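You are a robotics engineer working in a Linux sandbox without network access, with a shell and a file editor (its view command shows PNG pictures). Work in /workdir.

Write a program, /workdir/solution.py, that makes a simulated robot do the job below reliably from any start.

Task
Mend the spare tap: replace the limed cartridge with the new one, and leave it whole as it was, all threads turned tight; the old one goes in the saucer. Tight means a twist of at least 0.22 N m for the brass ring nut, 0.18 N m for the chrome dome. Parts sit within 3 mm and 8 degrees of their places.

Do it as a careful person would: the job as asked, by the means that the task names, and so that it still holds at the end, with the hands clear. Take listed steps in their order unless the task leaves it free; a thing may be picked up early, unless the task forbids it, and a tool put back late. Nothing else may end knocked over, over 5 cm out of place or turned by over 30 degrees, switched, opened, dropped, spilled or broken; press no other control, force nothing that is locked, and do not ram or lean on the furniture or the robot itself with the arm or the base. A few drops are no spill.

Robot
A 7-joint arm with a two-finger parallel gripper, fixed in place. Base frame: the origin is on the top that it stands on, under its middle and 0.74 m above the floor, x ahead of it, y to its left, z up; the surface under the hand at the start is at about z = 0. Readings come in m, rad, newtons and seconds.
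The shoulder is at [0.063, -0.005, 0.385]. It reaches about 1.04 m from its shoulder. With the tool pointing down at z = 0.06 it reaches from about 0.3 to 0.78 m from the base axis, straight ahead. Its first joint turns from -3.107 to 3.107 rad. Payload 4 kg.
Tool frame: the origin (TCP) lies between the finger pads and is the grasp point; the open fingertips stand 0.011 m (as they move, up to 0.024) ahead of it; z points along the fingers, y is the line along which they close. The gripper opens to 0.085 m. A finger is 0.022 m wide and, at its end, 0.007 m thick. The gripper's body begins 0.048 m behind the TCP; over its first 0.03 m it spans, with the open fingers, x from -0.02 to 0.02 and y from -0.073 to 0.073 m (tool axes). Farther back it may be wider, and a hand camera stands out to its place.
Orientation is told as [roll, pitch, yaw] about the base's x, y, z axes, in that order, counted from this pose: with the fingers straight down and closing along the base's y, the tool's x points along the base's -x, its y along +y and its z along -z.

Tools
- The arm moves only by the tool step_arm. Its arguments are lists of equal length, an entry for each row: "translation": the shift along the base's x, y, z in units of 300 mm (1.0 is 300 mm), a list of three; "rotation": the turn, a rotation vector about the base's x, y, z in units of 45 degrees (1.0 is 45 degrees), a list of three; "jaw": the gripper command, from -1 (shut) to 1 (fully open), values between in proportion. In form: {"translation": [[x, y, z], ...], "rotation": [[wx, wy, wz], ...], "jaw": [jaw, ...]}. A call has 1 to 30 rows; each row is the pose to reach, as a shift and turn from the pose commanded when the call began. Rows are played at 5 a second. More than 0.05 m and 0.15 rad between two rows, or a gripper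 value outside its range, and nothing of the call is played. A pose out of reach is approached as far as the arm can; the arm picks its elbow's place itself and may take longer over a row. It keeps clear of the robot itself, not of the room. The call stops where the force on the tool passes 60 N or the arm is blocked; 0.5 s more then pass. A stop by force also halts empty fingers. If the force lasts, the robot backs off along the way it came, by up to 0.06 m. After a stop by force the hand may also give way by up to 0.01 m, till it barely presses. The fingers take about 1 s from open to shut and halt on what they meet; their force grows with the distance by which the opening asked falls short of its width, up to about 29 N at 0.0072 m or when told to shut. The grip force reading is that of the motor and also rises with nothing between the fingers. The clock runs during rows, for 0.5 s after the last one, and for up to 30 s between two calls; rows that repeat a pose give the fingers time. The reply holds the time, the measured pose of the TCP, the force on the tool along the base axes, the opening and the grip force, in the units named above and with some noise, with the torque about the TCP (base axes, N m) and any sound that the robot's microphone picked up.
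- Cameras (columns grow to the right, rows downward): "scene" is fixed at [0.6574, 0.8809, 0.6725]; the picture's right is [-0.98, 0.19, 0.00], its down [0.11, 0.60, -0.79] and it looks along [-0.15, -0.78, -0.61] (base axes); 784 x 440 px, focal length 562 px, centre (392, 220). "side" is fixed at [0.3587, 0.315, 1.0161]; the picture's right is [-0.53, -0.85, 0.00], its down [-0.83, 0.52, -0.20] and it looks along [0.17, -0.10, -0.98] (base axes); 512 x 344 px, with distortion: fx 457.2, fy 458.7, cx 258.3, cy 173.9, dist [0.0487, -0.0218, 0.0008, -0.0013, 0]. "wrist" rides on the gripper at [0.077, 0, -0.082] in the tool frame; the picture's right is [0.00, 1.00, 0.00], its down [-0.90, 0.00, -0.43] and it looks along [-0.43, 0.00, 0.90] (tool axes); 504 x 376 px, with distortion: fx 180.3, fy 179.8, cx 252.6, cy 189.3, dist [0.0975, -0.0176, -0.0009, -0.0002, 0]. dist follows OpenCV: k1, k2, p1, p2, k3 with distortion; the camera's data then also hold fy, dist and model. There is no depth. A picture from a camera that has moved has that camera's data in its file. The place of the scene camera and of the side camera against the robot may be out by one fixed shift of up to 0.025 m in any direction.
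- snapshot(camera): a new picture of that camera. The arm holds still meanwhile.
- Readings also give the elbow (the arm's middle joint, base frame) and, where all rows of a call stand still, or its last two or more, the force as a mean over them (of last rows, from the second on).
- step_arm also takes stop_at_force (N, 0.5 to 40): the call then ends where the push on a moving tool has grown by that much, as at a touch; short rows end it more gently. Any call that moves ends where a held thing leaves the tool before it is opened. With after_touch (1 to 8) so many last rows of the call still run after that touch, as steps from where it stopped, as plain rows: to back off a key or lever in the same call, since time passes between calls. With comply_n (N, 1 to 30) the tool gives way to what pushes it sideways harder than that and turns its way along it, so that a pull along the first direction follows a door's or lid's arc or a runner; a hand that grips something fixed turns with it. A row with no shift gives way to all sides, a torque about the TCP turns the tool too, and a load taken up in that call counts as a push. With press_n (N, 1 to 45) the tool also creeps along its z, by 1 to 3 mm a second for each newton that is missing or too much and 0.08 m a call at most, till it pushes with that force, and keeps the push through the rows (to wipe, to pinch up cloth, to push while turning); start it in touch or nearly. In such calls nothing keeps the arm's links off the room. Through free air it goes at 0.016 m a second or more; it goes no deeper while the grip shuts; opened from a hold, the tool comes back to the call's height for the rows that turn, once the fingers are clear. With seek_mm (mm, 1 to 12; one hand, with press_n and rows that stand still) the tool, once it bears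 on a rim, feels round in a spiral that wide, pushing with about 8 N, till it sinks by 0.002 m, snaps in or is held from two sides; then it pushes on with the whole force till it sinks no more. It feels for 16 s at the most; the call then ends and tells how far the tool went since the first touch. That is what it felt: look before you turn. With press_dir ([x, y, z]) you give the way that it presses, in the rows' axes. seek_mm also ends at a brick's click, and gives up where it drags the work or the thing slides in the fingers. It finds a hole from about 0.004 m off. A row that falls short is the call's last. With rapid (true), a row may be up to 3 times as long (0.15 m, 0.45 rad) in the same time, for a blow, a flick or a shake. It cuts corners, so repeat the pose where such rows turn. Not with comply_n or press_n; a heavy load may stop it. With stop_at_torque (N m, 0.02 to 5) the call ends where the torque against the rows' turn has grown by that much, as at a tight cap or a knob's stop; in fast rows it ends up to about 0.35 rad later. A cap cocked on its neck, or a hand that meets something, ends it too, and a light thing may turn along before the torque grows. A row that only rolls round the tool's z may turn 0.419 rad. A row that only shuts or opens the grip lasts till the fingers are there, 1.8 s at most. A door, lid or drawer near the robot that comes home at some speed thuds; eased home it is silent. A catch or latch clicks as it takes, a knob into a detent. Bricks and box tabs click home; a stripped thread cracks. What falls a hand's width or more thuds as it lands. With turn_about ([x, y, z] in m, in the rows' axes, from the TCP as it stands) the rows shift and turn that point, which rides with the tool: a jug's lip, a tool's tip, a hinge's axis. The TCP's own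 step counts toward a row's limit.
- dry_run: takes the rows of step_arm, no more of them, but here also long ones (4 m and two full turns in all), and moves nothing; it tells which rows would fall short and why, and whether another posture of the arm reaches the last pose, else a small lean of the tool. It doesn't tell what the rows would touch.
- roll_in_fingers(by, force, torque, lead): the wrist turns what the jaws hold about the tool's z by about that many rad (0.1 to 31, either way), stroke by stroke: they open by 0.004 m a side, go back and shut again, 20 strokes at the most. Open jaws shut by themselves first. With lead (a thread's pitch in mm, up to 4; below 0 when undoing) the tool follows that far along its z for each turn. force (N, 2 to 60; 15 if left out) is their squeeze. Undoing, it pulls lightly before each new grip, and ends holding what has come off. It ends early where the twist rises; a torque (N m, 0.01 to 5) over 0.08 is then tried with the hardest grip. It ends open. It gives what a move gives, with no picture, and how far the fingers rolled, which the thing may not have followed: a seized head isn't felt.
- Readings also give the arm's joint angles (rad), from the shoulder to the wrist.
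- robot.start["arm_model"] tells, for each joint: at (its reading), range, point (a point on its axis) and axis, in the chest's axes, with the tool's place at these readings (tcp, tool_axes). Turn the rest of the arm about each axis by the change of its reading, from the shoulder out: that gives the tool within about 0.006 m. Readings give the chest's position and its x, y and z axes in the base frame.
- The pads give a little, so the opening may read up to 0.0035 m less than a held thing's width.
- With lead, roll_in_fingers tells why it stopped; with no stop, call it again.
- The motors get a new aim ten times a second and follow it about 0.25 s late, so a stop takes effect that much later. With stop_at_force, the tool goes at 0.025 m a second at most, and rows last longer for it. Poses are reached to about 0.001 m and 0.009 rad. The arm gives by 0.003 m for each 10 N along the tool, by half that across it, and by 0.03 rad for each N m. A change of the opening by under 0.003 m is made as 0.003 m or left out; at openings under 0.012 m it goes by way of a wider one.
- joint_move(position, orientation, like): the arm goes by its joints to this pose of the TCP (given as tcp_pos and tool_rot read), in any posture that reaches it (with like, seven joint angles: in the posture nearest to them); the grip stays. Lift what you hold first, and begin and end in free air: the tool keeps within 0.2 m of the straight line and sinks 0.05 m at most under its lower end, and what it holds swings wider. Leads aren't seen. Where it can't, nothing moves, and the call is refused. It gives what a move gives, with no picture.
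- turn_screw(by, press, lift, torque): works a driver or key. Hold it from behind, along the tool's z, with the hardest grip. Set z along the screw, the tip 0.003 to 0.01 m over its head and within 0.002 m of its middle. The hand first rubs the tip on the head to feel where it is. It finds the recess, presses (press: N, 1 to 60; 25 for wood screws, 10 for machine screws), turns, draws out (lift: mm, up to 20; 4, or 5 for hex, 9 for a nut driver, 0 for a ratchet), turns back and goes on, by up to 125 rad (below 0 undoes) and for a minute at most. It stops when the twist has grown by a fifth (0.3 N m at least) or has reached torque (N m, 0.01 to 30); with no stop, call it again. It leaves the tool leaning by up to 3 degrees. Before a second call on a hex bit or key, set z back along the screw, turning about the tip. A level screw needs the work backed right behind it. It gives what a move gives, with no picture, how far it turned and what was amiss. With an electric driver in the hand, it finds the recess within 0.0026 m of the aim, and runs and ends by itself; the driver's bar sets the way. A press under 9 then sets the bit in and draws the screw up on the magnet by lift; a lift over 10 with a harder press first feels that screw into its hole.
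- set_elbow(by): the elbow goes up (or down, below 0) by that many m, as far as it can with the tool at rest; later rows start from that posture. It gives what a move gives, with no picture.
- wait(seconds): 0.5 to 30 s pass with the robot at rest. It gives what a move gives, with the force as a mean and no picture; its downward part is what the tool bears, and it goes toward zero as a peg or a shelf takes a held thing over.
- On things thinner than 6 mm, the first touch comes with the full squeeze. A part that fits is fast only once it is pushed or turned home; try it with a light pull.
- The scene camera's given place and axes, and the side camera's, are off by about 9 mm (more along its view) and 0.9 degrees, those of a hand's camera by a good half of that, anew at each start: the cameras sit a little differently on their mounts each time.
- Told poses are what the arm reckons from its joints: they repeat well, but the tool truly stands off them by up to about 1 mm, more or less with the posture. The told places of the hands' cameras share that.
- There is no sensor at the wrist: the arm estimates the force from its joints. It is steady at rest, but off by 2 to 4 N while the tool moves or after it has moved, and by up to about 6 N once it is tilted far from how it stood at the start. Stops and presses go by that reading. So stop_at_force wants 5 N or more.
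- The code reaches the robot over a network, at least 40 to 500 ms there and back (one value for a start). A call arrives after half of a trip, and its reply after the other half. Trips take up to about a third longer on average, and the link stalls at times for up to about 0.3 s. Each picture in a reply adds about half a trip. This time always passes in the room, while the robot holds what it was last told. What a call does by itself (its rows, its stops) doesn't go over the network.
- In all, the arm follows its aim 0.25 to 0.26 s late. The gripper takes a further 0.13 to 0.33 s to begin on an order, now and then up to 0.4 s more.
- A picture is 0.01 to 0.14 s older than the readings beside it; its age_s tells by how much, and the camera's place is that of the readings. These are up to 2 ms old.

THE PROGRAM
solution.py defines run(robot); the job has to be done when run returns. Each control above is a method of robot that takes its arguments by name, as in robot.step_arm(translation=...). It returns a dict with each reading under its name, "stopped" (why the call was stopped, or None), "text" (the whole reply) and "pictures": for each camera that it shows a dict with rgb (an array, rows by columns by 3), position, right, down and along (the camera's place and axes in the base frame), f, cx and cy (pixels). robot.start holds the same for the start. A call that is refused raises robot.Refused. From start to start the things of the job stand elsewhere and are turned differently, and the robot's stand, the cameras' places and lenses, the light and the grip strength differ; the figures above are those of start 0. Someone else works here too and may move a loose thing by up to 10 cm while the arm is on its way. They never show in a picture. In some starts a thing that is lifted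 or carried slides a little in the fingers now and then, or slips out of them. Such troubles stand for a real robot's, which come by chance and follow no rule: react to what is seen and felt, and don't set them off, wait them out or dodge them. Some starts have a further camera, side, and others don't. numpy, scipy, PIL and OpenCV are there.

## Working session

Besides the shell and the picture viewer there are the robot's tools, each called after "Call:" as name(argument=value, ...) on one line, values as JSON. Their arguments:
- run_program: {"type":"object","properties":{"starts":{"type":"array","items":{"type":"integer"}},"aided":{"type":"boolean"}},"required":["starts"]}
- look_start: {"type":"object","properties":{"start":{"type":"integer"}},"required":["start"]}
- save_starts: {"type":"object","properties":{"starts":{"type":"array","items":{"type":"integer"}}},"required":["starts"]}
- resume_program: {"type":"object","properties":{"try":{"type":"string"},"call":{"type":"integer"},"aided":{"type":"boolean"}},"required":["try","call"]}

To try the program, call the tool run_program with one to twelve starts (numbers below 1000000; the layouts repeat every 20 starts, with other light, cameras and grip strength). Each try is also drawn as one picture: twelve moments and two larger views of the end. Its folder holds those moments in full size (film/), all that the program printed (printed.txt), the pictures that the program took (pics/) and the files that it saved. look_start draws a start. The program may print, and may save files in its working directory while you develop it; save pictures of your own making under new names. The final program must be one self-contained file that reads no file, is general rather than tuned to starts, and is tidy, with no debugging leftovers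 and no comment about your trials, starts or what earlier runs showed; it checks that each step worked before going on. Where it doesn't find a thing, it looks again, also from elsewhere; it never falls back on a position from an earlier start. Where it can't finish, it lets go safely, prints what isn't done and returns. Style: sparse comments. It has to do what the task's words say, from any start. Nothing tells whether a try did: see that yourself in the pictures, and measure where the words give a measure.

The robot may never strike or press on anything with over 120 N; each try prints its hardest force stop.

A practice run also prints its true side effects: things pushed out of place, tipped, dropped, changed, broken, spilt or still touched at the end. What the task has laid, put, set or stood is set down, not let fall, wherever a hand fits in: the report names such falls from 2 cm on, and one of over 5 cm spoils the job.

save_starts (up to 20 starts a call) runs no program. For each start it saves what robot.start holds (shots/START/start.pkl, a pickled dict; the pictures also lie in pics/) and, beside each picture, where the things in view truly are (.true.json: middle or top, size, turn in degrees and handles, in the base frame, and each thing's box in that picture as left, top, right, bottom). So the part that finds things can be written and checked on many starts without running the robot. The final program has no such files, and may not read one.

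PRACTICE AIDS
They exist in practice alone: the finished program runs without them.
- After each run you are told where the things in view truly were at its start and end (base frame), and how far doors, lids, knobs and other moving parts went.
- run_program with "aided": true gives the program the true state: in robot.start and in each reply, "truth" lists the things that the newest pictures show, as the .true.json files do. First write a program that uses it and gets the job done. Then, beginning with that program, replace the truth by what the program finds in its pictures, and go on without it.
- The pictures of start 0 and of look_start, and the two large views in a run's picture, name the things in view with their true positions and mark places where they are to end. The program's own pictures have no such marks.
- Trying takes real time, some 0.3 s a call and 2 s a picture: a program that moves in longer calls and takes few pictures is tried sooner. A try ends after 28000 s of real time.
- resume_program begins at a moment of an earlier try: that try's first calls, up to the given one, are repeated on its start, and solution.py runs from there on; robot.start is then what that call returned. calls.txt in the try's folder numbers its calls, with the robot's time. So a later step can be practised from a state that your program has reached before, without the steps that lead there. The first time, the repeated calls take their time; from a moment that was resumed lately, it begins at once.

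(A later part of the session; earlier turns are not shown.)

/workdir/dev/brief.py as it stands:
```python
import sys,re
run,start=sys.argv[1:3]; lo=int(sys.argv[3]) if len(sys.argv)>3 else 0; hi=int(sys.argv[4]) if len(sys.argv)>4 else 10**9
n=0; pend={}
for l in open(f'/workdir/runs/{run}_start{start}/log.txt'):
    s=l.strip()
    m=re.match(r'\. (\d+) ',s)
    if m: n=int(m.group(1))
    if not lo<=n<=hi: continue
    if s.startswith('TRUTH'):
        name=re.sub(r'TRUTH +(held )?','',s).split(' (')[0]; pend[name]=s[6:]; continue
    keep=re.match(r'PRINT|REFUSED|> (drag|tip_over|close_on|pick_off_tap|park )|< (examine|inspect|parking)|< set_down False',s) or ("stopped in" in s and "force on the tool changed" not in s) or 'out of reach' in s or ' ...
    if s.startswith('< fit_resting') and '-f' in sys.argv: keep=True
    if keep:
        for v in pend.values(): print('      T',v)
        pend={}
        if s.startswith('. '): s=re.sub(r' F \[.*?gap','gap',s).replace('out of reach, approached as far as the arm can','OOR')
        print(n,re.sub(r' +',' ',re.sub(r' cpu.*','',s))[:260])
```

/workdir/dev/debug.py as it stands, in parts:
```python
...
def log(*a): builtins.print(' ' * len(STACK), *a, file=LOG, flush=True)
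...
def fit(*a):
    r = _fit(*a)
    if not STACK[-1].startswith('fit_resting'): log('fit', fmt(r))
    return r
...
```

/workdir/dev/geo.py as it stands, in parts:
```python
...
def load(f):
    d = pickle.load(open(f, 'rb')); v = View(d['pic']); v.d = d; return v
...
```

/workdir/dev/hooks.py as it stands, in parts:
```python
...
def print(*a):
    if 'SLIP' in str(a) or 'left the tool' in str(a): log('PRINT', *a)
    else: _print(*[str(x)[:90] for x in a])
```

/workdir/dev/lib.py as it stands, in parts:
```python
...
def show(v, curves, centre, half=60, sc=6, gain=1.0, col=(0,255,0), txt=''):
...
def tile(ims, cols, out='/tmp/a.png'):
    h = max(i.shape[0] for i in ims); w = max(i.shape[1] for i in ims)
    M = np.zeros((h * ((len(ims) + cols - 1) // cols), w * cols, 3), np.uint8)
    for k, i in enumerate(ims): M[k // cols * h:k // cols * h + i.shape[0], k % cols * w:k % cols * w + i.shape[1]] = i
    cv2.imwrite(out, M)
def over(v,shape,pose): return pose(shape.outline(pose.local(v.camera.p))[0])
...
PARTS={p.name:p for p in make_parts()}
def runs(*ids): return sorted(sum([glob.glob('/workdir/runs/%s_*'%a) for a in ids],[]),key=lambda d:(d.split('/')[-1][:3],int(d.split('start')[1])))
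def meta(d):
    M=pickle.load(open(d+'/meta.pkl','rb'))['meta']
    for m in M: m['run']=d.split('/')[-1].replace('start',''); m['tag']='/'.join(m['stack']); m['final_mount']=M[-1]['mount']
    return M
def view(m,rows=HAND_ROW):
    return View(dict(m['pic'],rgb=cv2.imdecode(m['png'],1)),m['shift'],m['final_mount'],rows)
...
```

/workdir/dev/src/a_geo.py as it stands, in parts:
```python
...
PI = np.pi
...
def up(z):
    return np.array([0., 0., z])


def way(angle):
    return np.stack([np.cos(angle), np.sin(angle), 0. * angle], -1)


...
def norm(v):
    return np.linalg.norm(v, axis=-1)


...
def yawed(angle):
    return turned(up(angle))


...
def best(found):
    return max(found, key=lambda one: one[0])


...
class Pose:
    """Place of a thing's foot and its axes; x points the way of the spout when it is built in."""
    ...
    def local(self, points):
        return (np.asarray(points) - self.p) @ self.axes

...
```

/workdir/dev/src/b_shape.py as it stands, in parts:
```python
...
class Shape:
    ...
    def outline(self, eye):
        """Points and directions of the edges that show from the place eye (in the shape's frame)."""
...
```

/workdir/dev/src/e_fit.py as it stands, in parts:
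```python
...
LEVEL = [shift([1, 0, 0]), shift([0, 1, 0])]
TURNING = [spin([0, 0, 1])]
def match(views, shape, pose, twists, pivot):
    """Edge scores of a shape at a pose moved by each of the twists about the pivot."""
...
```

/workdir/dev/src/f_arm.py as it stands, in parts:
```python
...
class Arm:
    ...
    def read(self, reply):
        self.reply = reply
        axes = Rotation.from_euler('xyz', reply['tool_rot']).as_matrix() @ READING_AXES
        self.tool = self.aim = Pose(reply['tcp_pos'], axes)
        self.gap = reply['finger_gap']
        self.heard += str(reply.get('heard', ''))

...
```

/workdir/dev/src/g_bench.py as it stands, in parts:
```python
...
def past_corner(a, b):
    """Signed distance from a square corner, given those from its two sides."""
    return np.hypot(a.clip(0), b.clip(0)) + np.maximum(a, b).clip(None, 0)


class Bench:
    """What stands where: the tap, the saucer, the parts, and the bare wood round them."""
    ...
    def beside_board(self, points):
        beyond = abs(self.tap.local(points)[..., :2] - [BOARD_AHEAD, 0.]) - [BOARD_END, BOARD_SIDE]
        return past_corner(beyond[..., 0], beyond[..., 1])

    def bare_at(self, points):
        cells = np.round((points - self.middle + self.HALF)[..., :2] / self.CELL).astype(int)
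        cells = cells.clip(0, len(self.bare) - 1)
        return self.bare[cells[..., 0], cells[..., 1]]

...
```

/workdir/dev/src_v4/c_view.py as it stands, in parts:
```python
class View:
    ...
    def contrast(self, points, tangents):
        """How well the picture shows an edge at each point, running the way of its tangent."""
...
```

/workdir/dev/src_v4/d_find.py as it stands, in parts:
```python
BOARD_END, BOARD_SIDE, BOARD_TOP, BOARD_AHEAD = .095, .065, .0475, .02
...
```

View /workdir/runs/033_start77/film.png

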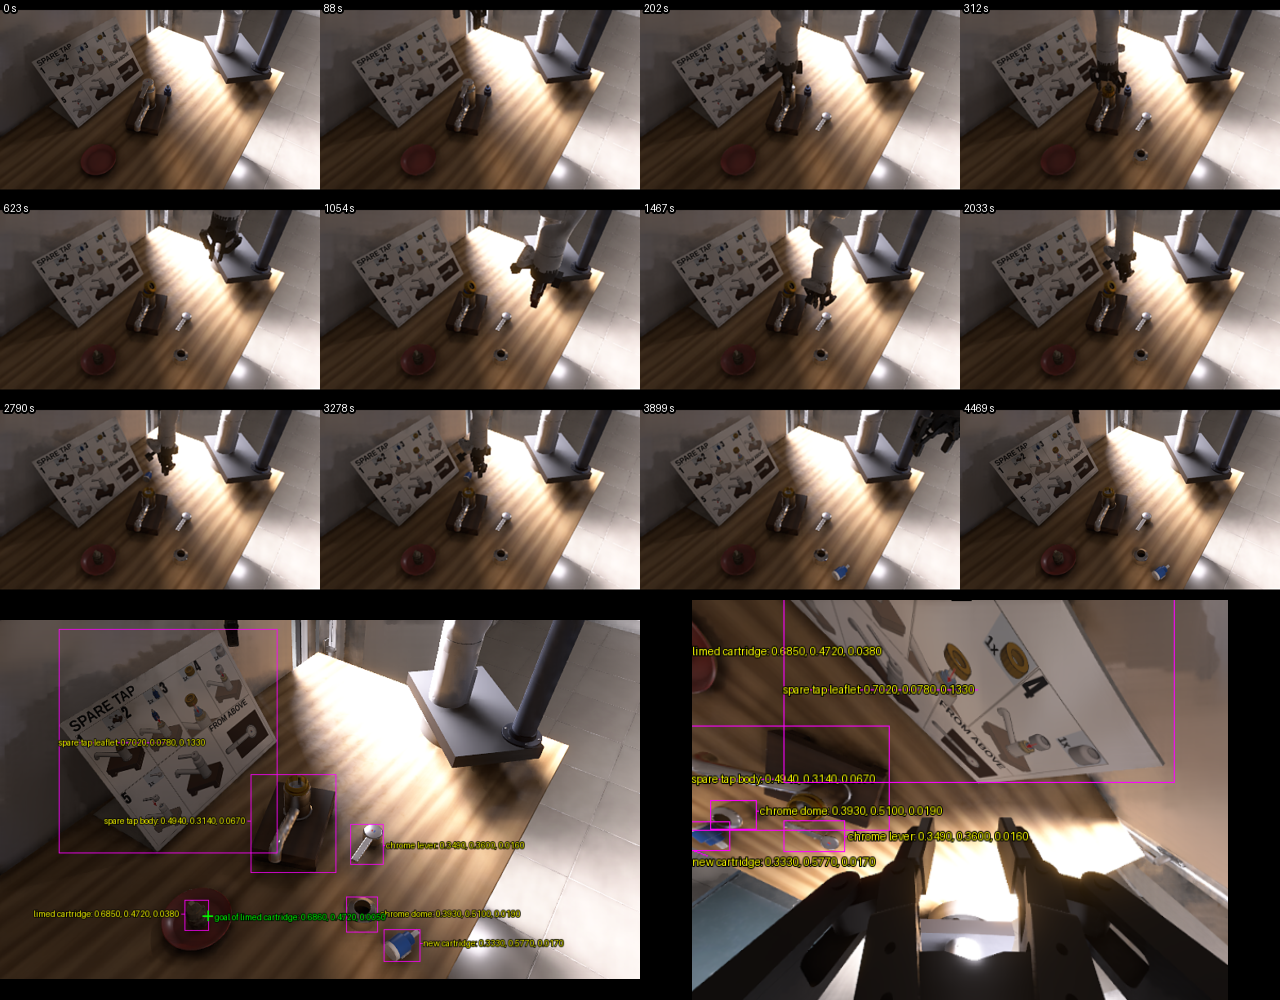

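```bash
cd /workdir; cat > dev/scores.py <<'EOF'
import sys,re,glob,ast,numpy as np
TN={'lever':'chrome lever','dome':'chrome dome','nut':'brass ring nut','old cartridge':'limed cartridge','new cartridge':'new cartridge'}
res={}
for d in sorted(sum([glob.glob('runs/%s_*'%a) for a in sys.argv[1:]],[])):
    T={}; cur=None; fits=[]; npic=0
    for l in open(d+'/log.txt'):
        m=re.match(r' *TRUTH (held)? ?(.*?) (\(.*\))$',l)
        if m: T[m[2].strip()]=ast.literal_eval(m[3])
        if '> examine' in l: fits=[]; npic=0
        if re.match(r' *pic ',l): npic+=1
        m=re.match(r' *< fit_resting \(([\d.]+) P\((\S+) (\S+) (\S+) y(\S+) t(\d+)',l)
        if m: fits.append([float(x) for x in m.groups()])
        m=re.match(r' *< examine (.*) cpu',l)
        if m and fits:
            f=max(fits); t=T.get(TN[m[1]])
            if not t: continue
            dist=np.hypot(f[1]-t[0][0],f[2]-t[0][1]); ok=dist<(.05 if m[1] in('lever',) or 'cart' in m[1] else .03) and abs(f[5]-t[2])<25
            res.setdefault((m[1],int(round(f[5]/90)*90),ok),[]).append((round(f[0],2),npic))
for k in sorted(res): v=sorted(res[k]); print(k,len(v),' '.join('%.2f%s'%(s,'' if n==3 else '/%d'%n) for s,n in (v[:9] if k[2] else v[-9:])), 'med %.2f'%np.median([s for s,n in v]))
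EOF
python3 dev/scores.py 029 030 031 032 033; python3 dev/brief.py 033 79 300 700 | cut -c1-150 | grep -v -E "parking|inspect True" | head -24; grep -n "TRUTH.*leaflet" runs/033_start79/log.txt | head -3;  grep -n "TRUTH.*tap body" runs/033_start76/log.txt
```

```text
('dome', 0, True) 11 1.27 1.30 1.40 1.46 1.47 1.52 1.53 1.54 1.57 med 1.52
('dome', 90, np.False_) 8 0.55 0.56 0.56 0.59/2 1.01/2 1.27/1 1.31/1 1.54/1 med 0.80
('dome', 90, True) 1 0.88 med 0.88
('dome', 180, np.False_) 1 0.57 med 0.57
('dome', 180, True) 2 1.45 1.66 med 1.55
('lever', 0, np.False_) 2 0.66 0.73 med 0.70
('lever', 0, True) 101 0.57 0.57 0.61 0.63 0.64 0.65 0.66 0.67 0.68 med 1.16
('lever', 90, np.False_) 20 0.59 0.62 0.81/2 0.81 0.87/2 0.89/1 0.92 0.99 1.08/2 med 0.58
('lever', 90, True) 126 0.57 0.67 0.71 0.75 0.78 0.81 0.81 0.82 0.83 med 1.00
('lever', 180, False) 21 0.69/2 0.73 0.81/2 0.87/1 0.88/1 0.88/1 0.89/1 0.91/1 1.14/1 med 0.68
('lever', 180, True) 65 0.84 0.85/2 0.85 0.90 0.92 0.92 0.94 0.96 0.98 med 1.10
('new cartridge', 0, True) 29 0.82 0.82 0.86 0.92 0.95 0.96 0.97 0.97 0.97 med 1.01
('nut', 0, True) 13 1.46 1.49 1.49 1.55 1.55 1.56 1.56 1.58 1.59 med 1.56
('nut', 90, np.False_) 31 0.91 0.93 0.97 0.99 1.00/2 1.05 1.06 1.20/1 1.53/1 med 0.66
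('nut', 90, True) 7 0.98 1.09 1.10 1.11 1.13 1.23 1.41 med 1.11
('nut', 180, False) 1 0.70 med 0.70
('nut', 180, True) 7 1.22 1.27 1.28 1.29 1.31 1.33 1.36 med 1.29
('old cartridge', 0, True) 14 0.72 0.73/2 0.74/2 0.76 0.76 0.78 0.83/2 0.83 0.83 med 0.83
('old cartridge', 90, True) 18 0.58 0.63 0.64 0.64 0.66 0.68 0.68 0.68 0.70 med 0.71
      T held new cartridge ([0.433, 0.275, 0.139], 21.0, 0)
314 > close_on ( nut G(0.5907 0.0547 0.0235 h0.20 l0.00 o0.073 b0.00) 0.0380)
      T held brass ring nut ([0.431, 0.274, 0.133], -38.0, 0)
350 > close_on ( dome G(0.4019 0.0436 0.0270 h-1.25 l0.00 o0.078 b0.00) 0.0380)
      T held chrome dome ([0.421, 0.136, 0.019], 62.0, 0)
361 PRINT fit the dome: SLIP dome
401 < examine dome
405 > close_on ( dome G(0.4208 0.1363 0.0270 h-0.81 l0.00 o0.078 b0.00) 0.0380)
      T held chrome dome ([0.442, 0.124, 0.019], -57.0, 180)
416 PRINT fit the dome: SLIP dome
456 < examine dome
456 > close_on ( dome G(0.4546 0.1231 0.0284 h6.13 l-0.45 o0.073 b0.00) 0.2350)
      T held chrome dome ([0.443, 0.125, 0.227], -57.0, 180)
465 > park ( 1.5708)
      T held chrome dome ([0.298, 0.166, 0.019], 46.0, 180)
      T  chrome lever ([0.525, 0.143, 0.016], -146.0, 0)
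467 PRINT fit the dome: SLIP dome
509 < examine dome
509 > close_on ( dome G(0.2996 0.1542 0.0284 h4.86 l-0.45 o0.073 b0.00) 0.2350)
      T held chrome dome ([0.297, 0.167, 0.226], 46.0, 180)
522 > park ( 1.5708)
      T  chrome dome ([0.69, 0.29, 0.027], 137.0, 90)
549 < examine dome
549 > close_on ( dome G(0.6864 0.2871 0.0282 h0.82 l0.30 o0.073 b0.00) 0.2350)
7: TRUTH  spare tap leaflet ([0.47, 0.53, 0.133], 0.0, 0)
1267:      TRUTH  spare tap leaflet ([0.47, 0.537, 0.133], 1.0, 0)
1305:      TRUTH  spare tap leaflet ([0.471, 0.539, 0.133], 2.0, 0)
1: TRUTH  spare tap body ([0.552, 0.129, 0.067], -91.0, 0)
1861:      TRUTH  spare tap body ([0.557, 0.127, 0.067], -82.0, 0)
1867:  TRUTH  spare tap body ([0.561, 0.132, 0.067], -81.0, 0)
```

```bash
cd /workdir; python3 dev/brief.py 033 79 549 660 | cut -c1-170 | head -30; sed -n 1255,1270p runs/033_start79/log.txt | cut -c1-170; echo; sed -n 1845,1868p runs/033_start76/log.txt | cut -c1-230
```

```text
549 < examine dome
549 > close_on ( dome G(0.6864 0.2871 0.0282 h0.82 l0.30 o0.073 b0.00) 0.2350)
      T held chrome dome ([0.69, 0.29, 0.212], 149.0, 103)
556 > park ( 0.0000 (G(0.0109 -0.0000 0.0284 h0.00 l-0.45 o0.073 b0.00)))
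556 < parking ([0.5117 0.0044 0. ] 0.0098)
      T held chrome dome ([0.935, 0.245, 0.027], 58.0, 90)
558 PRINT fit the dome: SLIP dome
      T  chrome dome ([0.948, 0.266, 0.027], -122.0, 90)
609 < examine old cartridge
609 > pick_off_tap ( dome)
612 > close_on ( dome G(0.4317 0.2744 0.1480 h-2.77 l0.00 o0.085 b0.00) 0.0380)
629 > close_on ( dome G(0.4317 0.2744 0.1830 h-2.77 l0.00 o0.085 b0.00) 0.0380)
640 PRINT fit the dome: the dome was not found
      < fit_resting (1.1970 P(0.6601 0.4996 0.0205 y95.7 t90)) cpu 6.9
      < fit_resting (1.3149 P(0.6616 0.4803 0.0265 y-173.4 t90)) cpu 1.6
      < fit_resting (1.0009 P(0.6307 0.4454 0.0170 y5.1 t90)) cpu 1.9
     < examine dome cpu 10.6
    > rearrange ( dome)
     > close_on ( dome G(0.6427 0.4780 0.0266 h1.69 l0.80 o0.058 b0.00) 0.2350)
      . 717 step_arm  t 2198.1 [0.5601, 0.2572, 0.3299] F [-1.2, 0.5, -1.2] Tz -0.03 gap 0.058 q7 -0.229 el 0.03 
      . 718 step_arm  t 2200.1 [0.4949, 0.3566, 0.3299] F [-4.0, 0.5, -0.6] Tz 0.02 gap 0.058 q7 0.04 el 0.01 
      . 719 joint_move  t 2201.1 [0.495, 0.3565, 0.3298] F [-4.0, 0.5, -0.6] Tz 0.01 gap 0.058 q7 0.038 el 0.01 
      . 720 step_arm  t 2203.4 [0.6426, 0.478, 0.2358] F [-2.3, -2.5, -0.9] Tz 0.13 gap 0.058 q7 0.112 el -0.01 
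      . 721 step_arm  t 2206.0 [0.6431, 0.478, 0.2358] F [-1.9, 0.2, -2.4] Tz -0.17 gap 0.058 q7 1.161 el -0.24 
      . 722 step_arm {'stop_at_force': 6.0} t 2211.5 [0.6433, 0.4774, 0.1287] F [-1.7, -1.1, -2.1] Tz -0.24 gap 0.058 q7 1.262 el -0.24 stopped in row 4: the force on the
      TRUTH  spare tap leaflet ([0.47, 0.537, 0.133], 1.0, 0)
      . 723 step_arm {'stop_at_force': 6.0} t 2213.3 [0.643, 0.4775, 0.1142] F [-2.3, -0.6, -1.4] Tz -0.23 gap 0.058 q7 1.276 el -0.24 stopped in row 1: the force on the 
      . 724 step_arm {'stop_at_force': 6.0} t 2214.8 [0.6434, 0.4781, 0.11] F [-0.7, -1.0, -3.2] Tz 0.01 gap 0.058 q7 1.281 el -0.24 stopped in row 1: the force on the to
      . 725 step_arm {'stop_at_force': 6.0} t 2216.2 [0.6435, 0.477, 0.1051] F [-2.0, -1.5, -4.0] Tz -0.35 gap 0.058 q7 1.288 el -0.24 stopped in row 1: the force on the 

      < fit_resting (0.4955 P(0.5297 0.0937 0.0645 y-24.6 t90)) cpu 5.6
     < examine nut cpu 66.6
    > rearrange ( nut)
     > close_on ( nut G(0.5326 0.0783 0.0759 h3.43 l-0.45 o0.068 b0.00) 0.2350)
      . 1063 step_arm  t 3342.7 [0.4348, 0.1283, 0.2348] F [0.0, 2.4, 1.2] Tz -0.15 gap 0.0679 q7 0.415 el 0.00 
      . 1064 step_arm  t 3344.1 [0.4344, 0.1285, 0.3297] F [0.4, 2.0, 1.7] Tz -0.02 gap 0.0679 q7 0.398 el 0.00 
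      . 1065 step_arm  t 3345.9 [0.5327, 0.0777, 0.3296] F [0.4, 2.6, 0.8] Tz -0.01 gap 0.0679 q7 0.093 el 0.02 
      . 1066 joint_move  t 3347.5 [0.5325, 0.0787, 0.3293] F [0.2, 1.6, 0.9] Tz -0.1 gap 0.0679 q7 -0.035 el -0.02 
      . 1067 step_arm  t 3350.8 [0.5327, 0.0778, 0.3297] F [1.2, 1.6, 1.8] Tz -0.15 gap 0.0679 q7 -1.513 el 0.03 
      . 1068 step_arm  t 3353.8 [0.5322, 0.078, 0.3297] F [1.2, 2.7, 2.0] Tz 0.02 gap 0.0679 q7 -2.745 el 0.07 
      . 1069 step_arm  t 3355.6 [0.533, 0.0778, 0.2354] F [-0.2, 3.9, 1.9] Tz -0.43 gap 0.0679 q7 -2.063 el 0.03 
      . 1070 step_arm  t 3356.7 [0.5329, 0.078, 0.2352] F [-0.1, 3.7, 1.9] Tz -0.42 gap 0.0679 q7 -2.063 el 0.03 
      . 1071 step_arm {'stop_at_force': 6.0} t 3363.8 [0.5322, 0.0786, 0.0759] F [0.8, 3.3, 3.3] Tz -0.31 gap 0.0679 q7 -1.995 el -0.17 
      . 1072 step_arm  t 3366.2 [0.5325, 0.0769, 0.0764] F [0.0, -1.2, 4.5] Tz -0.75 gap 0.0531 q7 -2.0 el -0.17 
     > lift ()
      . 1073 step_arm  t 3368.4 [0.5321, 0.0772, 0.0769] F [4.1, 1.2, -11.8] Tz -0.46 gap 0.0531 q7 -1.983 el -0.16 
      TRUTH  spare tap body ([0.557, 0.127, 0.067], -82.0, 0)
      TRUTH  new cartridge ([0.564, 0.079, 0.139], -83.0, 0)
      . 1074 step_arm  t 3369.5 [0.528, 0.0722, 0.1156] F [-2.7, -7.8, -1.1] Tz -0.59 gap 0.0389 q7 -1.894 el -0.12 stops so far: 1, the hardest at 60 N // stopped in row 3: the force on the tool passed its limit at 60 N (the read
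 PRINT fit the nut: the move was stopped (passed its limit)
  pic 169
 > let_go ()
  TRUTH  spare tap body ([0.561, 0.132, 0.067], -81.0, 0)
  TRUTH  new cartridge ([0.568, 0.084, 0.139], -82.0, 0)
```

```bash
cd /workdir; nproc; cat dev/lib.py; cat dev/pics.py
```

```text
2
import sys,glob,pickle,os,json
for f in sorted(glob.glob('/workdir/dev/src/*.py')): exec(open(f).read())
np.set_printoptions(precision=2, suppress=True, linewidth=200)
def show(v, curves, centre, half=60, sc=6, gain=1.0, col=(0,255,0), txt=''):
    u = v.pixel(centre).round().astype(int); x0, y0 = np.clip(u - half,-190,560)
    im = cv2.copyMakeBorder(v.rgb, 300, 300, 300, 300, 0)[y0 + 300:y0 + 300 + 2 * half, x0 + 300:x0 + 300 + 2 * half]
    im = cv2.resize(np.clip(im * float(gain), 0, 255).astype(np.uint8), None, fx=sc, fy=sc, interpolation=cv2.INTER_CUBIC)[:, :, ::-1].copy()
    for cv in curves:
        for p in (v.pixel(cv) - [x0, y0] + .5) * sc - .5:
            cv2.circle(im, tuple(map(int, np.round(p))), 1, col, -1)
    if txt: cv2.putText(im,txt,(3,14),0,.45,(0,255,255),1)
    return im
def tile(ims, cols, out='/tmp/a.png'):
    h = max(i.shape[0] for i in ims); w = max(i.shape[1] for i in ims)
    M = np.zeros((h * ((len(ims) + cols - 1) // cols), w * cols, 3), np.uint8)
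    for k, i in enumerate(ims): M[k // cols * h:k // cols * h + i.shape[0], k % cols * w:k % cols * w + i.shape[1]] = i
    cv2.imwrite(out, M)
def over(v,shape,pose): return pose(shape.outline(pose.local(v.camera.p))[0])
def oldrun(d,mount=np.zeros(6)):
    F=sorted(glob.glob(d+'/*.pkl')); D=[pickle.load(open(f,'rb')) for f in F]
    sh=np.mean([View(x['pic']).tool().p-x['p'] for x in D],0); out={}
    for f,x in zip(F,D):
        v=View(x['pic'],sh,mount); v.d=x; out[f.split('/')[-1][3:-4]]=v
    return out

TN = {'lever': 'chrome lever', 'dome': 'chrome dome', 'nut': 'brass ring nut', 'old cartridge': 'limed cartridge', 'new cartridge': 'new cartridge'}
PARTS={p.name:p for p in make_parts()}
def runs(*ids): return sorted(sum([glob.glob('/workdir/runs/%s_*'%a) for a in ids],[]),key=lambda d:(d.split('/')[-1][:3],int(d.split('start')[1])))
def meta(d):
    M=pickle.load(open(d+'/meta.pkl','rb'))['meta']
    for m in M: m['run']=d.split('/')[-1].replace('start',''); m['tag']='/'.join(m['stack']); m['final_mount']=M[-1]['mount']
    return M
def view(m,rows=HAND_ROW):
    return View(dict(m['pic'],rgb=cv2.imdecode(m['png'],1)),m['shift'],m['final_mount'],rows)
def true_pose(m,name):
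    """upright only"""
    t=m['truth'][TN[name]]; y=np.radians(t['yaw']); c=np.array(t['centre']); h=PARTS[name].height
    c=c+{'lever':.0365,'new cartridge':-.0012,'old cartridge':-.0012}.get(name,0)*way(y)
    return Pose(c-up(h/2),y+PI), t.get('tilt') or 0
def true_tap(m):
    t=m['truth']['spare tap body']; y=np.radians(t['yaw']); return Pose(flat(np.array(t['centre'])+.0468*way(y)),y+PI)
exec(open('/workdir/dev/lib.py').read())
d='/workdir/runs/%s_start%s'%tuple(sys.argv[1:3]); M=meta(d)
ims=[]
for k in sys.argv[3:]:
    m=M[int(k)-1]; im=cv2.imdecode(m['png'],1)[:,:,::-1].copy(); cv2.putText(im,k+' '+m['tag'][-30:],(3,14),0,.45,(0,255,255)); ims.append(im)
tile(ims,3)
```

```bash
cd /workdir; cat > dev/mkset.py <<'EOF'
exec(open('/workdir/dev/lib.py').read())
import re,ast
out=[]
for d in runs('029','030','031','032','033'):
    M=None; T={}; fits=[]; pics=[]
    for l in open(d+'/log.txt'):
        m=re.match(r' *TRUTH (held)? ?(.*?) (\(.*\))$',l)
        if m: T[m[2].strip()]=ast.literal_eval(m[3])
        if '> examine' in l: fits=[]; pics=[]
        m=re.match(r' *pic (\d+)',l)
        if m: pics.append(int(m[1]))
        m=re.match(r' *< fit_resting \(([\d.]+) P\((\S+) (\S+) (\S+) y(\S+) t(\d+)',l)
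        if m: fits.append([float(x) for x in m.groups()])
        m=re.match(r' *< examine (.*) cpu',l)
        if m and fits:
            f=max(fits); name=m[1]; t=T.get(TN[name])
            if not t: continue
            dist=np.hypot(f[1]-t[0][0],f[2]-t[0][1]); ok=dist<(.05 if name=='lever' or 'cart' in name else .03) and abs(f[5]-t[2])<25
            M=M or meta(d); V=[view(M[k-1]) for k in pics]; part=PARTS[name]; c=[]
            for rest in part.rests:
                if abs(np.degrees(Pose(np.zeros(3),rest).tilt)-f[5])<12:
                    for y in np.arange(48)*PI/24:
                        pose=Pose(f[1:4],yawed(y)@rest); c.append((match(V,part.shape,pose,np.zeros((1,6)),pose.p)[0],pose))
            c.sort(key=lambda x:-x[0])
            s,pose=best([fit(V,part.shape,p,LEVEL+TURNING,[(.002,.001)]*2+[(.08,.02)]) for _,p in c[:2]])
            out.append(dict(run=d,pics=pics,name=name,ok=bool(ok),logged=f[0],score=s,p=pose.p,axes=pose.axes,dist=dist,truth=t))
pickle.dump(out,open('/workdir/dev/examset.pkl','wb')); print(len(out), np.mean([abs(o['score']-o['logged'])<.04 for o in out]))
EOF
time python3 dev/mkset.py
```

```text
478 0.8598326359832636
real	4m3.627s
user	3m58.614s
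sys	0m4.589s
```

```bash
cd /workdir; cat > dev/t1.py <<'EOF'
exec(open('/workdir/dev/lib.py').read())
S=pickle.load(open('dev/examset.pkl','rb')); MM={}
rng=np.random.default_rng(0)
for o in S:
    M=MM.get(o['run']) or MM.setdefault(o['run'],meta(o['run'])); V=[view(M[k-1]) for k in o['pics']]; sh=PARTS[o['name']].shape; pose=Pose(o['p'],o['axes'])
    ring=np.array([np.r_[r*way(a),0,0,0] for r in (.006,.011) for a in np.arange(12)*PI/6])
    o['per']=np.array([match([v],sh,pose,np.zeros((1,6)),pose.p)[0] for v in V])
    o['bg']=np.array([np.median(match([v],sh,pose,ring,pose.p)) for v in V])
    cov=[]
    for v in V:
        pts,tan=sh.outline(pose.local(v.camera.p)); c=v.contrast(pose(pts)[None],(tan@pose.axes.T)[None])[0]; cov.append(np.percentile(c,[25,50]))
    o['cov']=np.array(cov); o['tilt']=int(round(np.degrees(pose.tilt)/90)*90)
pickle.dump(S,open('dev/examset.pkl','wb'))
EOF
python3 dev/t1.py; cat > dev/t2.py <<'EOF'
import pickle,numpy as np
S=pickle.load(open('dev/examset.pkl','rb'))
S=[o for o in S if abs(o['score']-o['logged'])<.06]
F={'mean':lambda o:o['per'].mean(),'min':lambda o:o['per'].min(),'net':lambda o:(o['per']-o['bg']).mean(),'netmin':lambda o:(o['per']-o['bg']).min(),'ratio':lambda o:o['per'].mean()/o['bg'].mean(),'q25':lambda o:o['cov'][:,0].mean(),'q50':lambda o:o['cov'][:,1].mean()}
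for name in ('lever','dome','nut','old cartridge','new cartridge'):
    print(name)
    for k,f in F.items():
        t=np.sort([f(o) for o in S if o['name']==name and o['ok']]); b=sorted([(f(o),len(o['pics'])) for o in S if o['name']==name and not o['ok'] and o['dist']>.07 and len(o['pics'])>1])
        print('  %6s T'%k,np.round(t[:6],2),'p10 %.2f'%np.percentile(t,10),' F',' '.join('%.2f%s'%(s,"'"*(3-n)) for s,n in b[-9:]))
EOF
python3 dev/t2.py
```

```text
lever
    mean T [0.24 0.41 0.41 0.44 0.44 0.44] p10 0.57  F 0.68' 0.69' 0.69' 0.69' 0.73 0.73 0.75 0.82' 0.87'
     min T [0. 0. 0. 0. 0. 0.] p10 0.04  F 0.63' 0.63' 0.63' 0.63' 0.64' 0.65' 0.66' 0.78' 0.79'
     net T [0.08 0.24 0.24 0.25 0.26 0.27] p10 0.36  F 0.35' 0.36' 0.36 0.36' 0.37' 0.37' 0.38' 0.40' 0.45'
  netmin T [-0.12 -0.11 -0.1  -0.08 -0.08 -0.06] p10 -0.04  F 0.30' 0.32' 0.34' 0.34' 0.36' 0.36' 0.36' 0.37' 0.40'
   ratio T [1.49 1.87 1.87 1.93 1.99 2.01] p10 2.25  F 2.16' 2.18' 2.19' 2.22' 2.22' 2.23 2.36 2.49' 2.50'
     q25 T [0.   0.   0.01 0.07 0.09 0.1 ] p10 0.18  F 0.01 0.01' 0.01 0.01 0.02 0.02 0.09' 0.11 0.20
     q50 T [0.09 0.23 0.34 0.35 0.36 0.37] p10 0.52  F 0.31' 0.31 0.31 0.35' 0.48' 0.48' 0.55 0.58 0.63'
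dome
    mean T [0.39 0.62 0.83 0.85 0.92 0.97] p10 0.68  F 0.36 0.48 0.49 0.55 0.55 0.56 0.57 0.66
     min T [0.   0.   0.   0.02 0.08 0.15] p10 0.00  F 0.00 0.00 0.00 0.00 0.11 0.11 0.11 0.29
     net T [0.24 0.39 0.56 0.57 0.6  0.66] p10 0.44  F 0.21 0.24 0.28 0.30 0.34 0.39 0.39 0.40
  netmin T [-0.06 -0.04 -0.04 -0.03 -0.03  0.  ] p10 -0.04  F -0.13 -0.03 -0.02 -0.02 -0.01 0.00 0.00 0.04
   ratio T [2.62 2.68 2.86 2.9  3.1  3.14] p10 2.73  F 1.72 2.09 2.37 2.38 2.64 3.45 3.48 3.48
     q25 T [0.16 0.35 0.39 0.45 0.47 0.54] p10 0.36  F 0.00 0.00 0.00 0.00 0.00 0.00 0.00 0.02
     q50 T [0.33 0.58 0.8  0.81 0.94 0.97] p10 0.64  F 0.13 0.13 0.14 0.14 0.22 0.32 0.40 0.59
nut
    mean T [0.37 0.39 0.41 0.43 0.43 0.47] p10 0.42  F 0.59 0.59 0.59 0.62 0.62 0.65 0.66 0.70 0.86
     min T [0. 0. 0. 0. 0. 0.] p10 0.00  F 0.17 0.26 0.26 0.27 0.28 0.32 0.33 0.41 0.41
     net T [0.23 0.23 0.28 0.28 0.28 0.29] p10 0.28  F 0.34 0.34 0.34 0.35 0.38 0.40 0.47 0.49 0.51
  netmin T [-0.28 -0.11 -0.08 -0.06 -0.02 -0.02] p10 -0.07  F 0.01 0.01 0.01 0.06 0.09 0.12 0.12 0.20 0.21
   ratio T [1.71 2.14 2.34 2.41 2.42 2.46] p10 2.38  F 3.25 3.31 3.33 3.38 3.67 4.66 5.04 5.41 5.68
     q25 T [0.18 0.22 0.22 0.22 0.25 0.25] p10 0.22  F 0.05 0.08 0.10 0.11 0.11 0.12 0.35 0.44 0.46
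     q50 T [0.32 0.36 0.38 0.39 0.43 0.43] p10 0.38  F 0.52 0.53 0.54 0.54 0.54 0.55 0.63 0.66 0.71
old cartridge
    mean T [0.2  0.27 0.34 0.35 0.36 0.41] p10 0.34  F 
     min T [0.   0.   0.   0.06 0.06 0.08] p10 0.01  F 
     net T [0.09 0.14 0.16 0.17 0.18 0.19] p10 0.16  F 
  netmin T [-0.06 -0.05 -0.05 -0.04 -0.04 -0.03] p10 -0.05  F 
   ratio T [1.76 1.84 1.86 1.88 1.88 1.91] p10 1.86  F 
     q25 T [0.01 0.04 0.04 0.05 0.05 0.06] p10 0.04  F 
     q50 T [0.14 0.22 0.25 0.25 0.26 0.26] p10 0.25  F 
new cartridge
    mean T [0.3  0.42 0.43 0.43 0.74 0.87] p10 0.41  F 
     min T [0.   0.   0.   0.   0.   0.15] p10 0.00  F 
     net T [0.13 0.23 0.24 0.27 0.43 0.59] p10 0.22  F 
  netmin T [-0.15 -0.04 -0.03 -0.03 -0.02  0.  ] p10 -0.05  F 
   ratio T [1.74 2.25 2.28 2.35 2.57 2.62] p10 2.19  F 
     q25 T [0.16 0.18 0.2  0.23 0.37 0.54] p10 0.18  F 
     q50 T [0.26 0.34 0.39 0.4  0.69 0.78] p10 0.33  F 
```

```bash
cd /workdir; sed -i "s/    M=MM.get(o\['run'\]) or MM.setdefault(o\['run'\],meta(o\['run'\])); /&o['pics']=[k for k in o['pics'] if M[k-1]['stack'] and M[k-1]['stack'][-1].startswith('examine')]; /" dev/t1.py; python3 dev/t1.py; python3 dev/t2.py
```

```text
lever
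    mean T [0.57 0.67 0.7  0.71 0.71 0.75] p10 0.89  F 0.69' 0.69' 0.69' 0.73 0.73 0.81' 0.82' 0.87' 1.08'
     min T [0.29 0.47 0.48 0.53 0.53 0.59] p10 0.75  F 0.63' 0.63' 0.63' 0.64' 0.65' 0.66' 0.74' 0.78' 0.79'
     net T [0.3  0.34 0.36 0.39 0.43 0.43] p10 0.53  F 0.36 0.36' 0.37' 0.37' 0.38' 0.40' 0.41' 0.44' 0.45'
  netmin T [0.18 0.23 0.24 0.24 0.26 0.27] p10 0.41  F 0.32' 0.34' 0.34' 0.36' 0.36' 0.36' 0.37' 0.40' 0.40'
   ratio T [2.03 2.05 2.07 2.08 2.11 2.12] p10 2.35  F 2.22' 2.22' 2.29' 2.36 2.49' 2.50' 2.56' 2.62' 2.73'
     q25 T [0.   0.   0.05 0.07 0.09 0.15] p10 0.35  F 0.01' 0.01' 0.01 0.01 0.02 0.03' 0.08 0.09' 0.49'
     q50 T [0.28 0.35 0.51 0.53 0.7  0.72] p10 0.84  F 0.35' 0.37 0.39 0.40' 0.48' 0.48' 0.63' 0.63 1.06'
dome
    mean T [0.88 1.28 1.31 1.41 1.44 1.45] p10 1.29  F 0.55 0.55 0.56 0.57 0.59' 1.01'
     min T [0.53 0.73 1.17 1.2  1.29 1.29] p10 0.86  F 0.11 0.11 0.11 0.29 0.32' 0.66'
     net T [0.65 0.97 1.01 1.06 1.08 1.12] p10 0.98  F 0.24 0.37' 0.39 0.39 0.40 0.68'
  netmin T [0.3  0.55 0.88 0.92 0.98 1.01] p10 0.65  F -0.03 -0.02 -0.02 0.04 0.12' 0.39'
   ratio T [3.63 3.71 3.75 3.77 3.78 4.08] p10 3.73  F 1.72 2.68' 3.10' 3.45 3.48 3.48
     q25 T [0.43 0.54 0.68 0.74 0.77 0.8 ] p10 0.59  F 0.00 0.00 0.00 0.00 0.01' 0.04'
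     q50 T [0.86 1.31 1.39 1.45 1.5  1.52] p10 1.34  F 0.13 0.13 0.14 0.32 0.44' 0.95'
nut
    mean T [0.98 1.08 1.09 1.11 1.13 1.22] p10 1.11  F 0.66 0.66 0.69 0.69 0.70 0.73 0.93 1.00' 1.06
     min T [0.75 0.91 0.96 1.05 1.06 1.09] p10 1.02  F 0.26 0.26 0.28' 0.30 0.32 0.33 0.41 0.41 0.46
     net T [0.72 0.74 0.78 0.78 0.8  0.81] p10 0.78  F 0.54 0.55 0.56' 0.56' 0.58 0.58' 0.65 0.67 0.73'
  netmin T [0.45 0.46 0.67 0.68 0.68 0.71] p10 0.68  F 0.06 0.06 0.09 0.12 0.12 0.14' 0.20 0.20 0.21
   ratio T [2.4  2.63 2.64 2.65 2.78 2.82] p10 2.65  F 4.70 4.84 4.91 7.13 9.95' 10.39' 11.06' 11.54' 11.59'
     q25 T [0.54 0.58 0.74 0.75 0.75 0.82] p10 0.74  F 0.11' 0.11' 0.11 0.12 0.15' 0.16 0.59 0.77 0.87'
     q50 T [0.95 1.06 1.13 1.15 1.18 1.21] p10 1.14  F 0.81' 0.83' 0.84 0.89 0.89 0.90 0.91 1.02 1.08'
old cartridge
    mean T [0.58 0.64 0.64 0.64 0.66 0.68] p10 0.64  F 
     min T [0.47 0.48 0.5  0.52 0.53 0.53] p10 0.50  F 
     net T [0.35 0.39 0.39 0.4  0.41 0.42] p10 0.39  F 
  netmin T [0.2  0.21 0.24 0.28 0.29 0.31] p10 0.25  F 
   ratio T [2.39 2.45 2.52 2.55 2.58 2.62] p10 2.52  F 
     q25 T [0.02 0.06 0.06 0.07 0.09 0.09] p10 0.07  F 
     q50 T [0.49 0.52 0.57 0.58 0.58 0.59] p10 0.57  F 
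new cartridge
    mean T [0.97 0.97 0.97 0.99 1.05 1.06] p10 0.97  F 
     min T [0.87 0.88 0.92 0.94 0.96 0.97] p10 0.88  F 
     net T [0.59 0.6  0.68 0.69 0.69 0.7 ] p10 0.60  F 
  netmin T [0.44 0.47 0.49 0.5  0.57 0.63] p10 0.47  F 
   ratio T [2.57 2.62 2.82 2.91 3.13 3.32] p10 2.61  F 
     q25 T [0.58 0.6  0.61 0.65 0.68 0.69] p10 0.60  F 
     q50 T [1.03 1.03 1.04 1.05 1.13 1.14] p10 1.03  F 
```

```bash
cd /workdir; cat > dev/t2.py <<'EOF'
exec(open('/workdir/dev/lib.py').read())
S=pickle.load(open('dev/examset.pkl','rb'))
S=[o for o in S if abs(o['score']-o['logged'])<.06]; BB={}
for o in S:
    if o['run'] not in BB:
        m=pickle.load(open(o['run']+'/meta.pkl','rb')); b=Bench.__new__(Bench); b.tap=Pose(*m['tap']); b.saucer=Pose(m['saucer']); b.bare=m['bare']; b.middle=m['middle']; b.parts=[]; BB[o['run']]=b
    b=BB[o['run']]; pose=Pose(o['p'],o['axes']); pts=pose(PARTS[o['name']].shape.points[::5])
    o['board']=past_corner(b.beside_board(pts),pts[:,2]-BOARD_TOP).min(); o['body']=(norm((pts-b.tap.p)[:,:2])-.027).min(); o['bare']=b.bare_at(pose(up(.01)))
    o['support']=b.beside_board(pose(up(.01))) if pts[:,2].min()>.04 else -1
    o['geo']=o['board']>-.005 and o['body']>-.005 and o['bare']>0 and o['support']<.005
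    o['ev']=o['per'].min()+o['cov'][:,0].mean()
for name in PARTS:
    t=sorted([o for o in S if o['name']==name and o['ok']],key=lambda o:o['ev']); f=sorted([o for o in S if o['name']==name and not o['ok']],key=lambda o:-o['ev'])
    d=lambda o:'%.2f%s%s'%(o['ev'],"'"*(3-len(o['pics'])),'' if o['geo'] else 'G')
    print(name,'T',*map(d,t[:14]),'| geo-rejected true',[(o['run'][-11:],o['board'].round(3),o['body'].round(3),o['bare'],o['support']) for o in t if not o['geo']])
    print('   F',*[d(o)+'(%.0f)'%(o['dist']*100) for o in f[:26]])
EOF
python3 dev/t2.py
```

```text
lever T 0.29 0.53 0.53 0.63 0.81 0.84 0.89 0.93 0.95 0.96 0.98 1.00 1.01 1.01 | geo-rejected true []
   F 1.04'G(38) 0.91''(35) 0.91''(35) 0.89''(35) 0.89''(35) 0.89''(35) 0.88'G(33) 0.87''(35) 0.78'(35) 0.77'G(37) 0.71'G(5) 0.68(4) 0.66'(34) 0.65'(34) 0.64'(34) 0.63'(34) 0.63'(35) 0.63'(34) 0.63'(34) 0.55'G(35) 0.53(34) 0.52(5) 0.52'(39) 0.52'(39) 0.50'(39) 0.48G(37)
dome T 0.96 1.27 1.86 1.94 2.06 2.09 2.18 2.25 2.26 2.34 2.42 2.47 2.56 2.73 | geo-rejected true []
   F 1.64''(37) 1.32''(36) 1.27''(39) 0.66'(56) 0.36'(39) 0.29G(16) 0.11(32) 0.11(32) 0.11(32)
nut T 1.33 1.45 1.70 1.79 1.85 1.93 1.99 2.00 2.02 2.08 2.12 2.20 2.20 2.21 | geo-rejected true []
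   F 1.34''(300) 1.15'(295) 1.05(297) 1.03(305) 0.65(0) 0.43G(8) 0.41G(34) 0.41G(34) 0.40G(7) 0.38G(7) 0.38(35) 0.37G(35) 0.36G(26) 0.24(35) 0.21(36) 0.21'(40) 0.16'(39) 0.16'(39) 0.15G(12) 0.15'(39) 0.13'(39) 0.13G(12) 0.13'(40) 0.12G(7) 0.11G(12) 0.08(18)
old cartridge T 0.54 0.59 0.60 0.63 0.68 0.70 0.70 0.71 0.71 0.71 0.71 0.76 0.78 0.82 | geo-rejected true []
   F
new cartridge T 1.45 1.49 1.54 1.57 1.69 1.70 1.71 1.73 1.76 1.79 | geo-rejected true []
   F
```

```bash
cd /workdir; cat >> dev/t2.py <<'EOF'
f=sorted([o for o in S if not o['ok'] and o['geo'] and o['ev']>.6 and o['dist']<1],key=lambda o:-o['ev']); seen=[]; ims=[]
t=sorted([o for o in S if o['ok'] and o['name']=='lever'],key=lambda o:o['ev'])[:4]
for o in f+t:
    if any(r==o['run'] and norm(p-o['p'])<.02 and n==len(o['pics']) for r,p,n in seen): continue
    seen.append((o['run'],o['p'],len(o['pics']))); M=meta(o['run']); pose=Pose(o['p'],o['axes']); v=view(M[o['pics'][-1]-1])
    ims.append(show(v,[over(v,PARTS[o['name']].shape,pose)[::2]],pose(up(.01)),half=70,sc=2,gain=1.3,txt='%s %s %.2f n%d %s'%(o['run'][-11:].replace('start',''),o['name'],o['ev'],len(o['pics']),o['ok'])))
tile(ims[:15],5)
EOF
python3 dev/t2.py >/dev/null
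```

```text
(no output)
```

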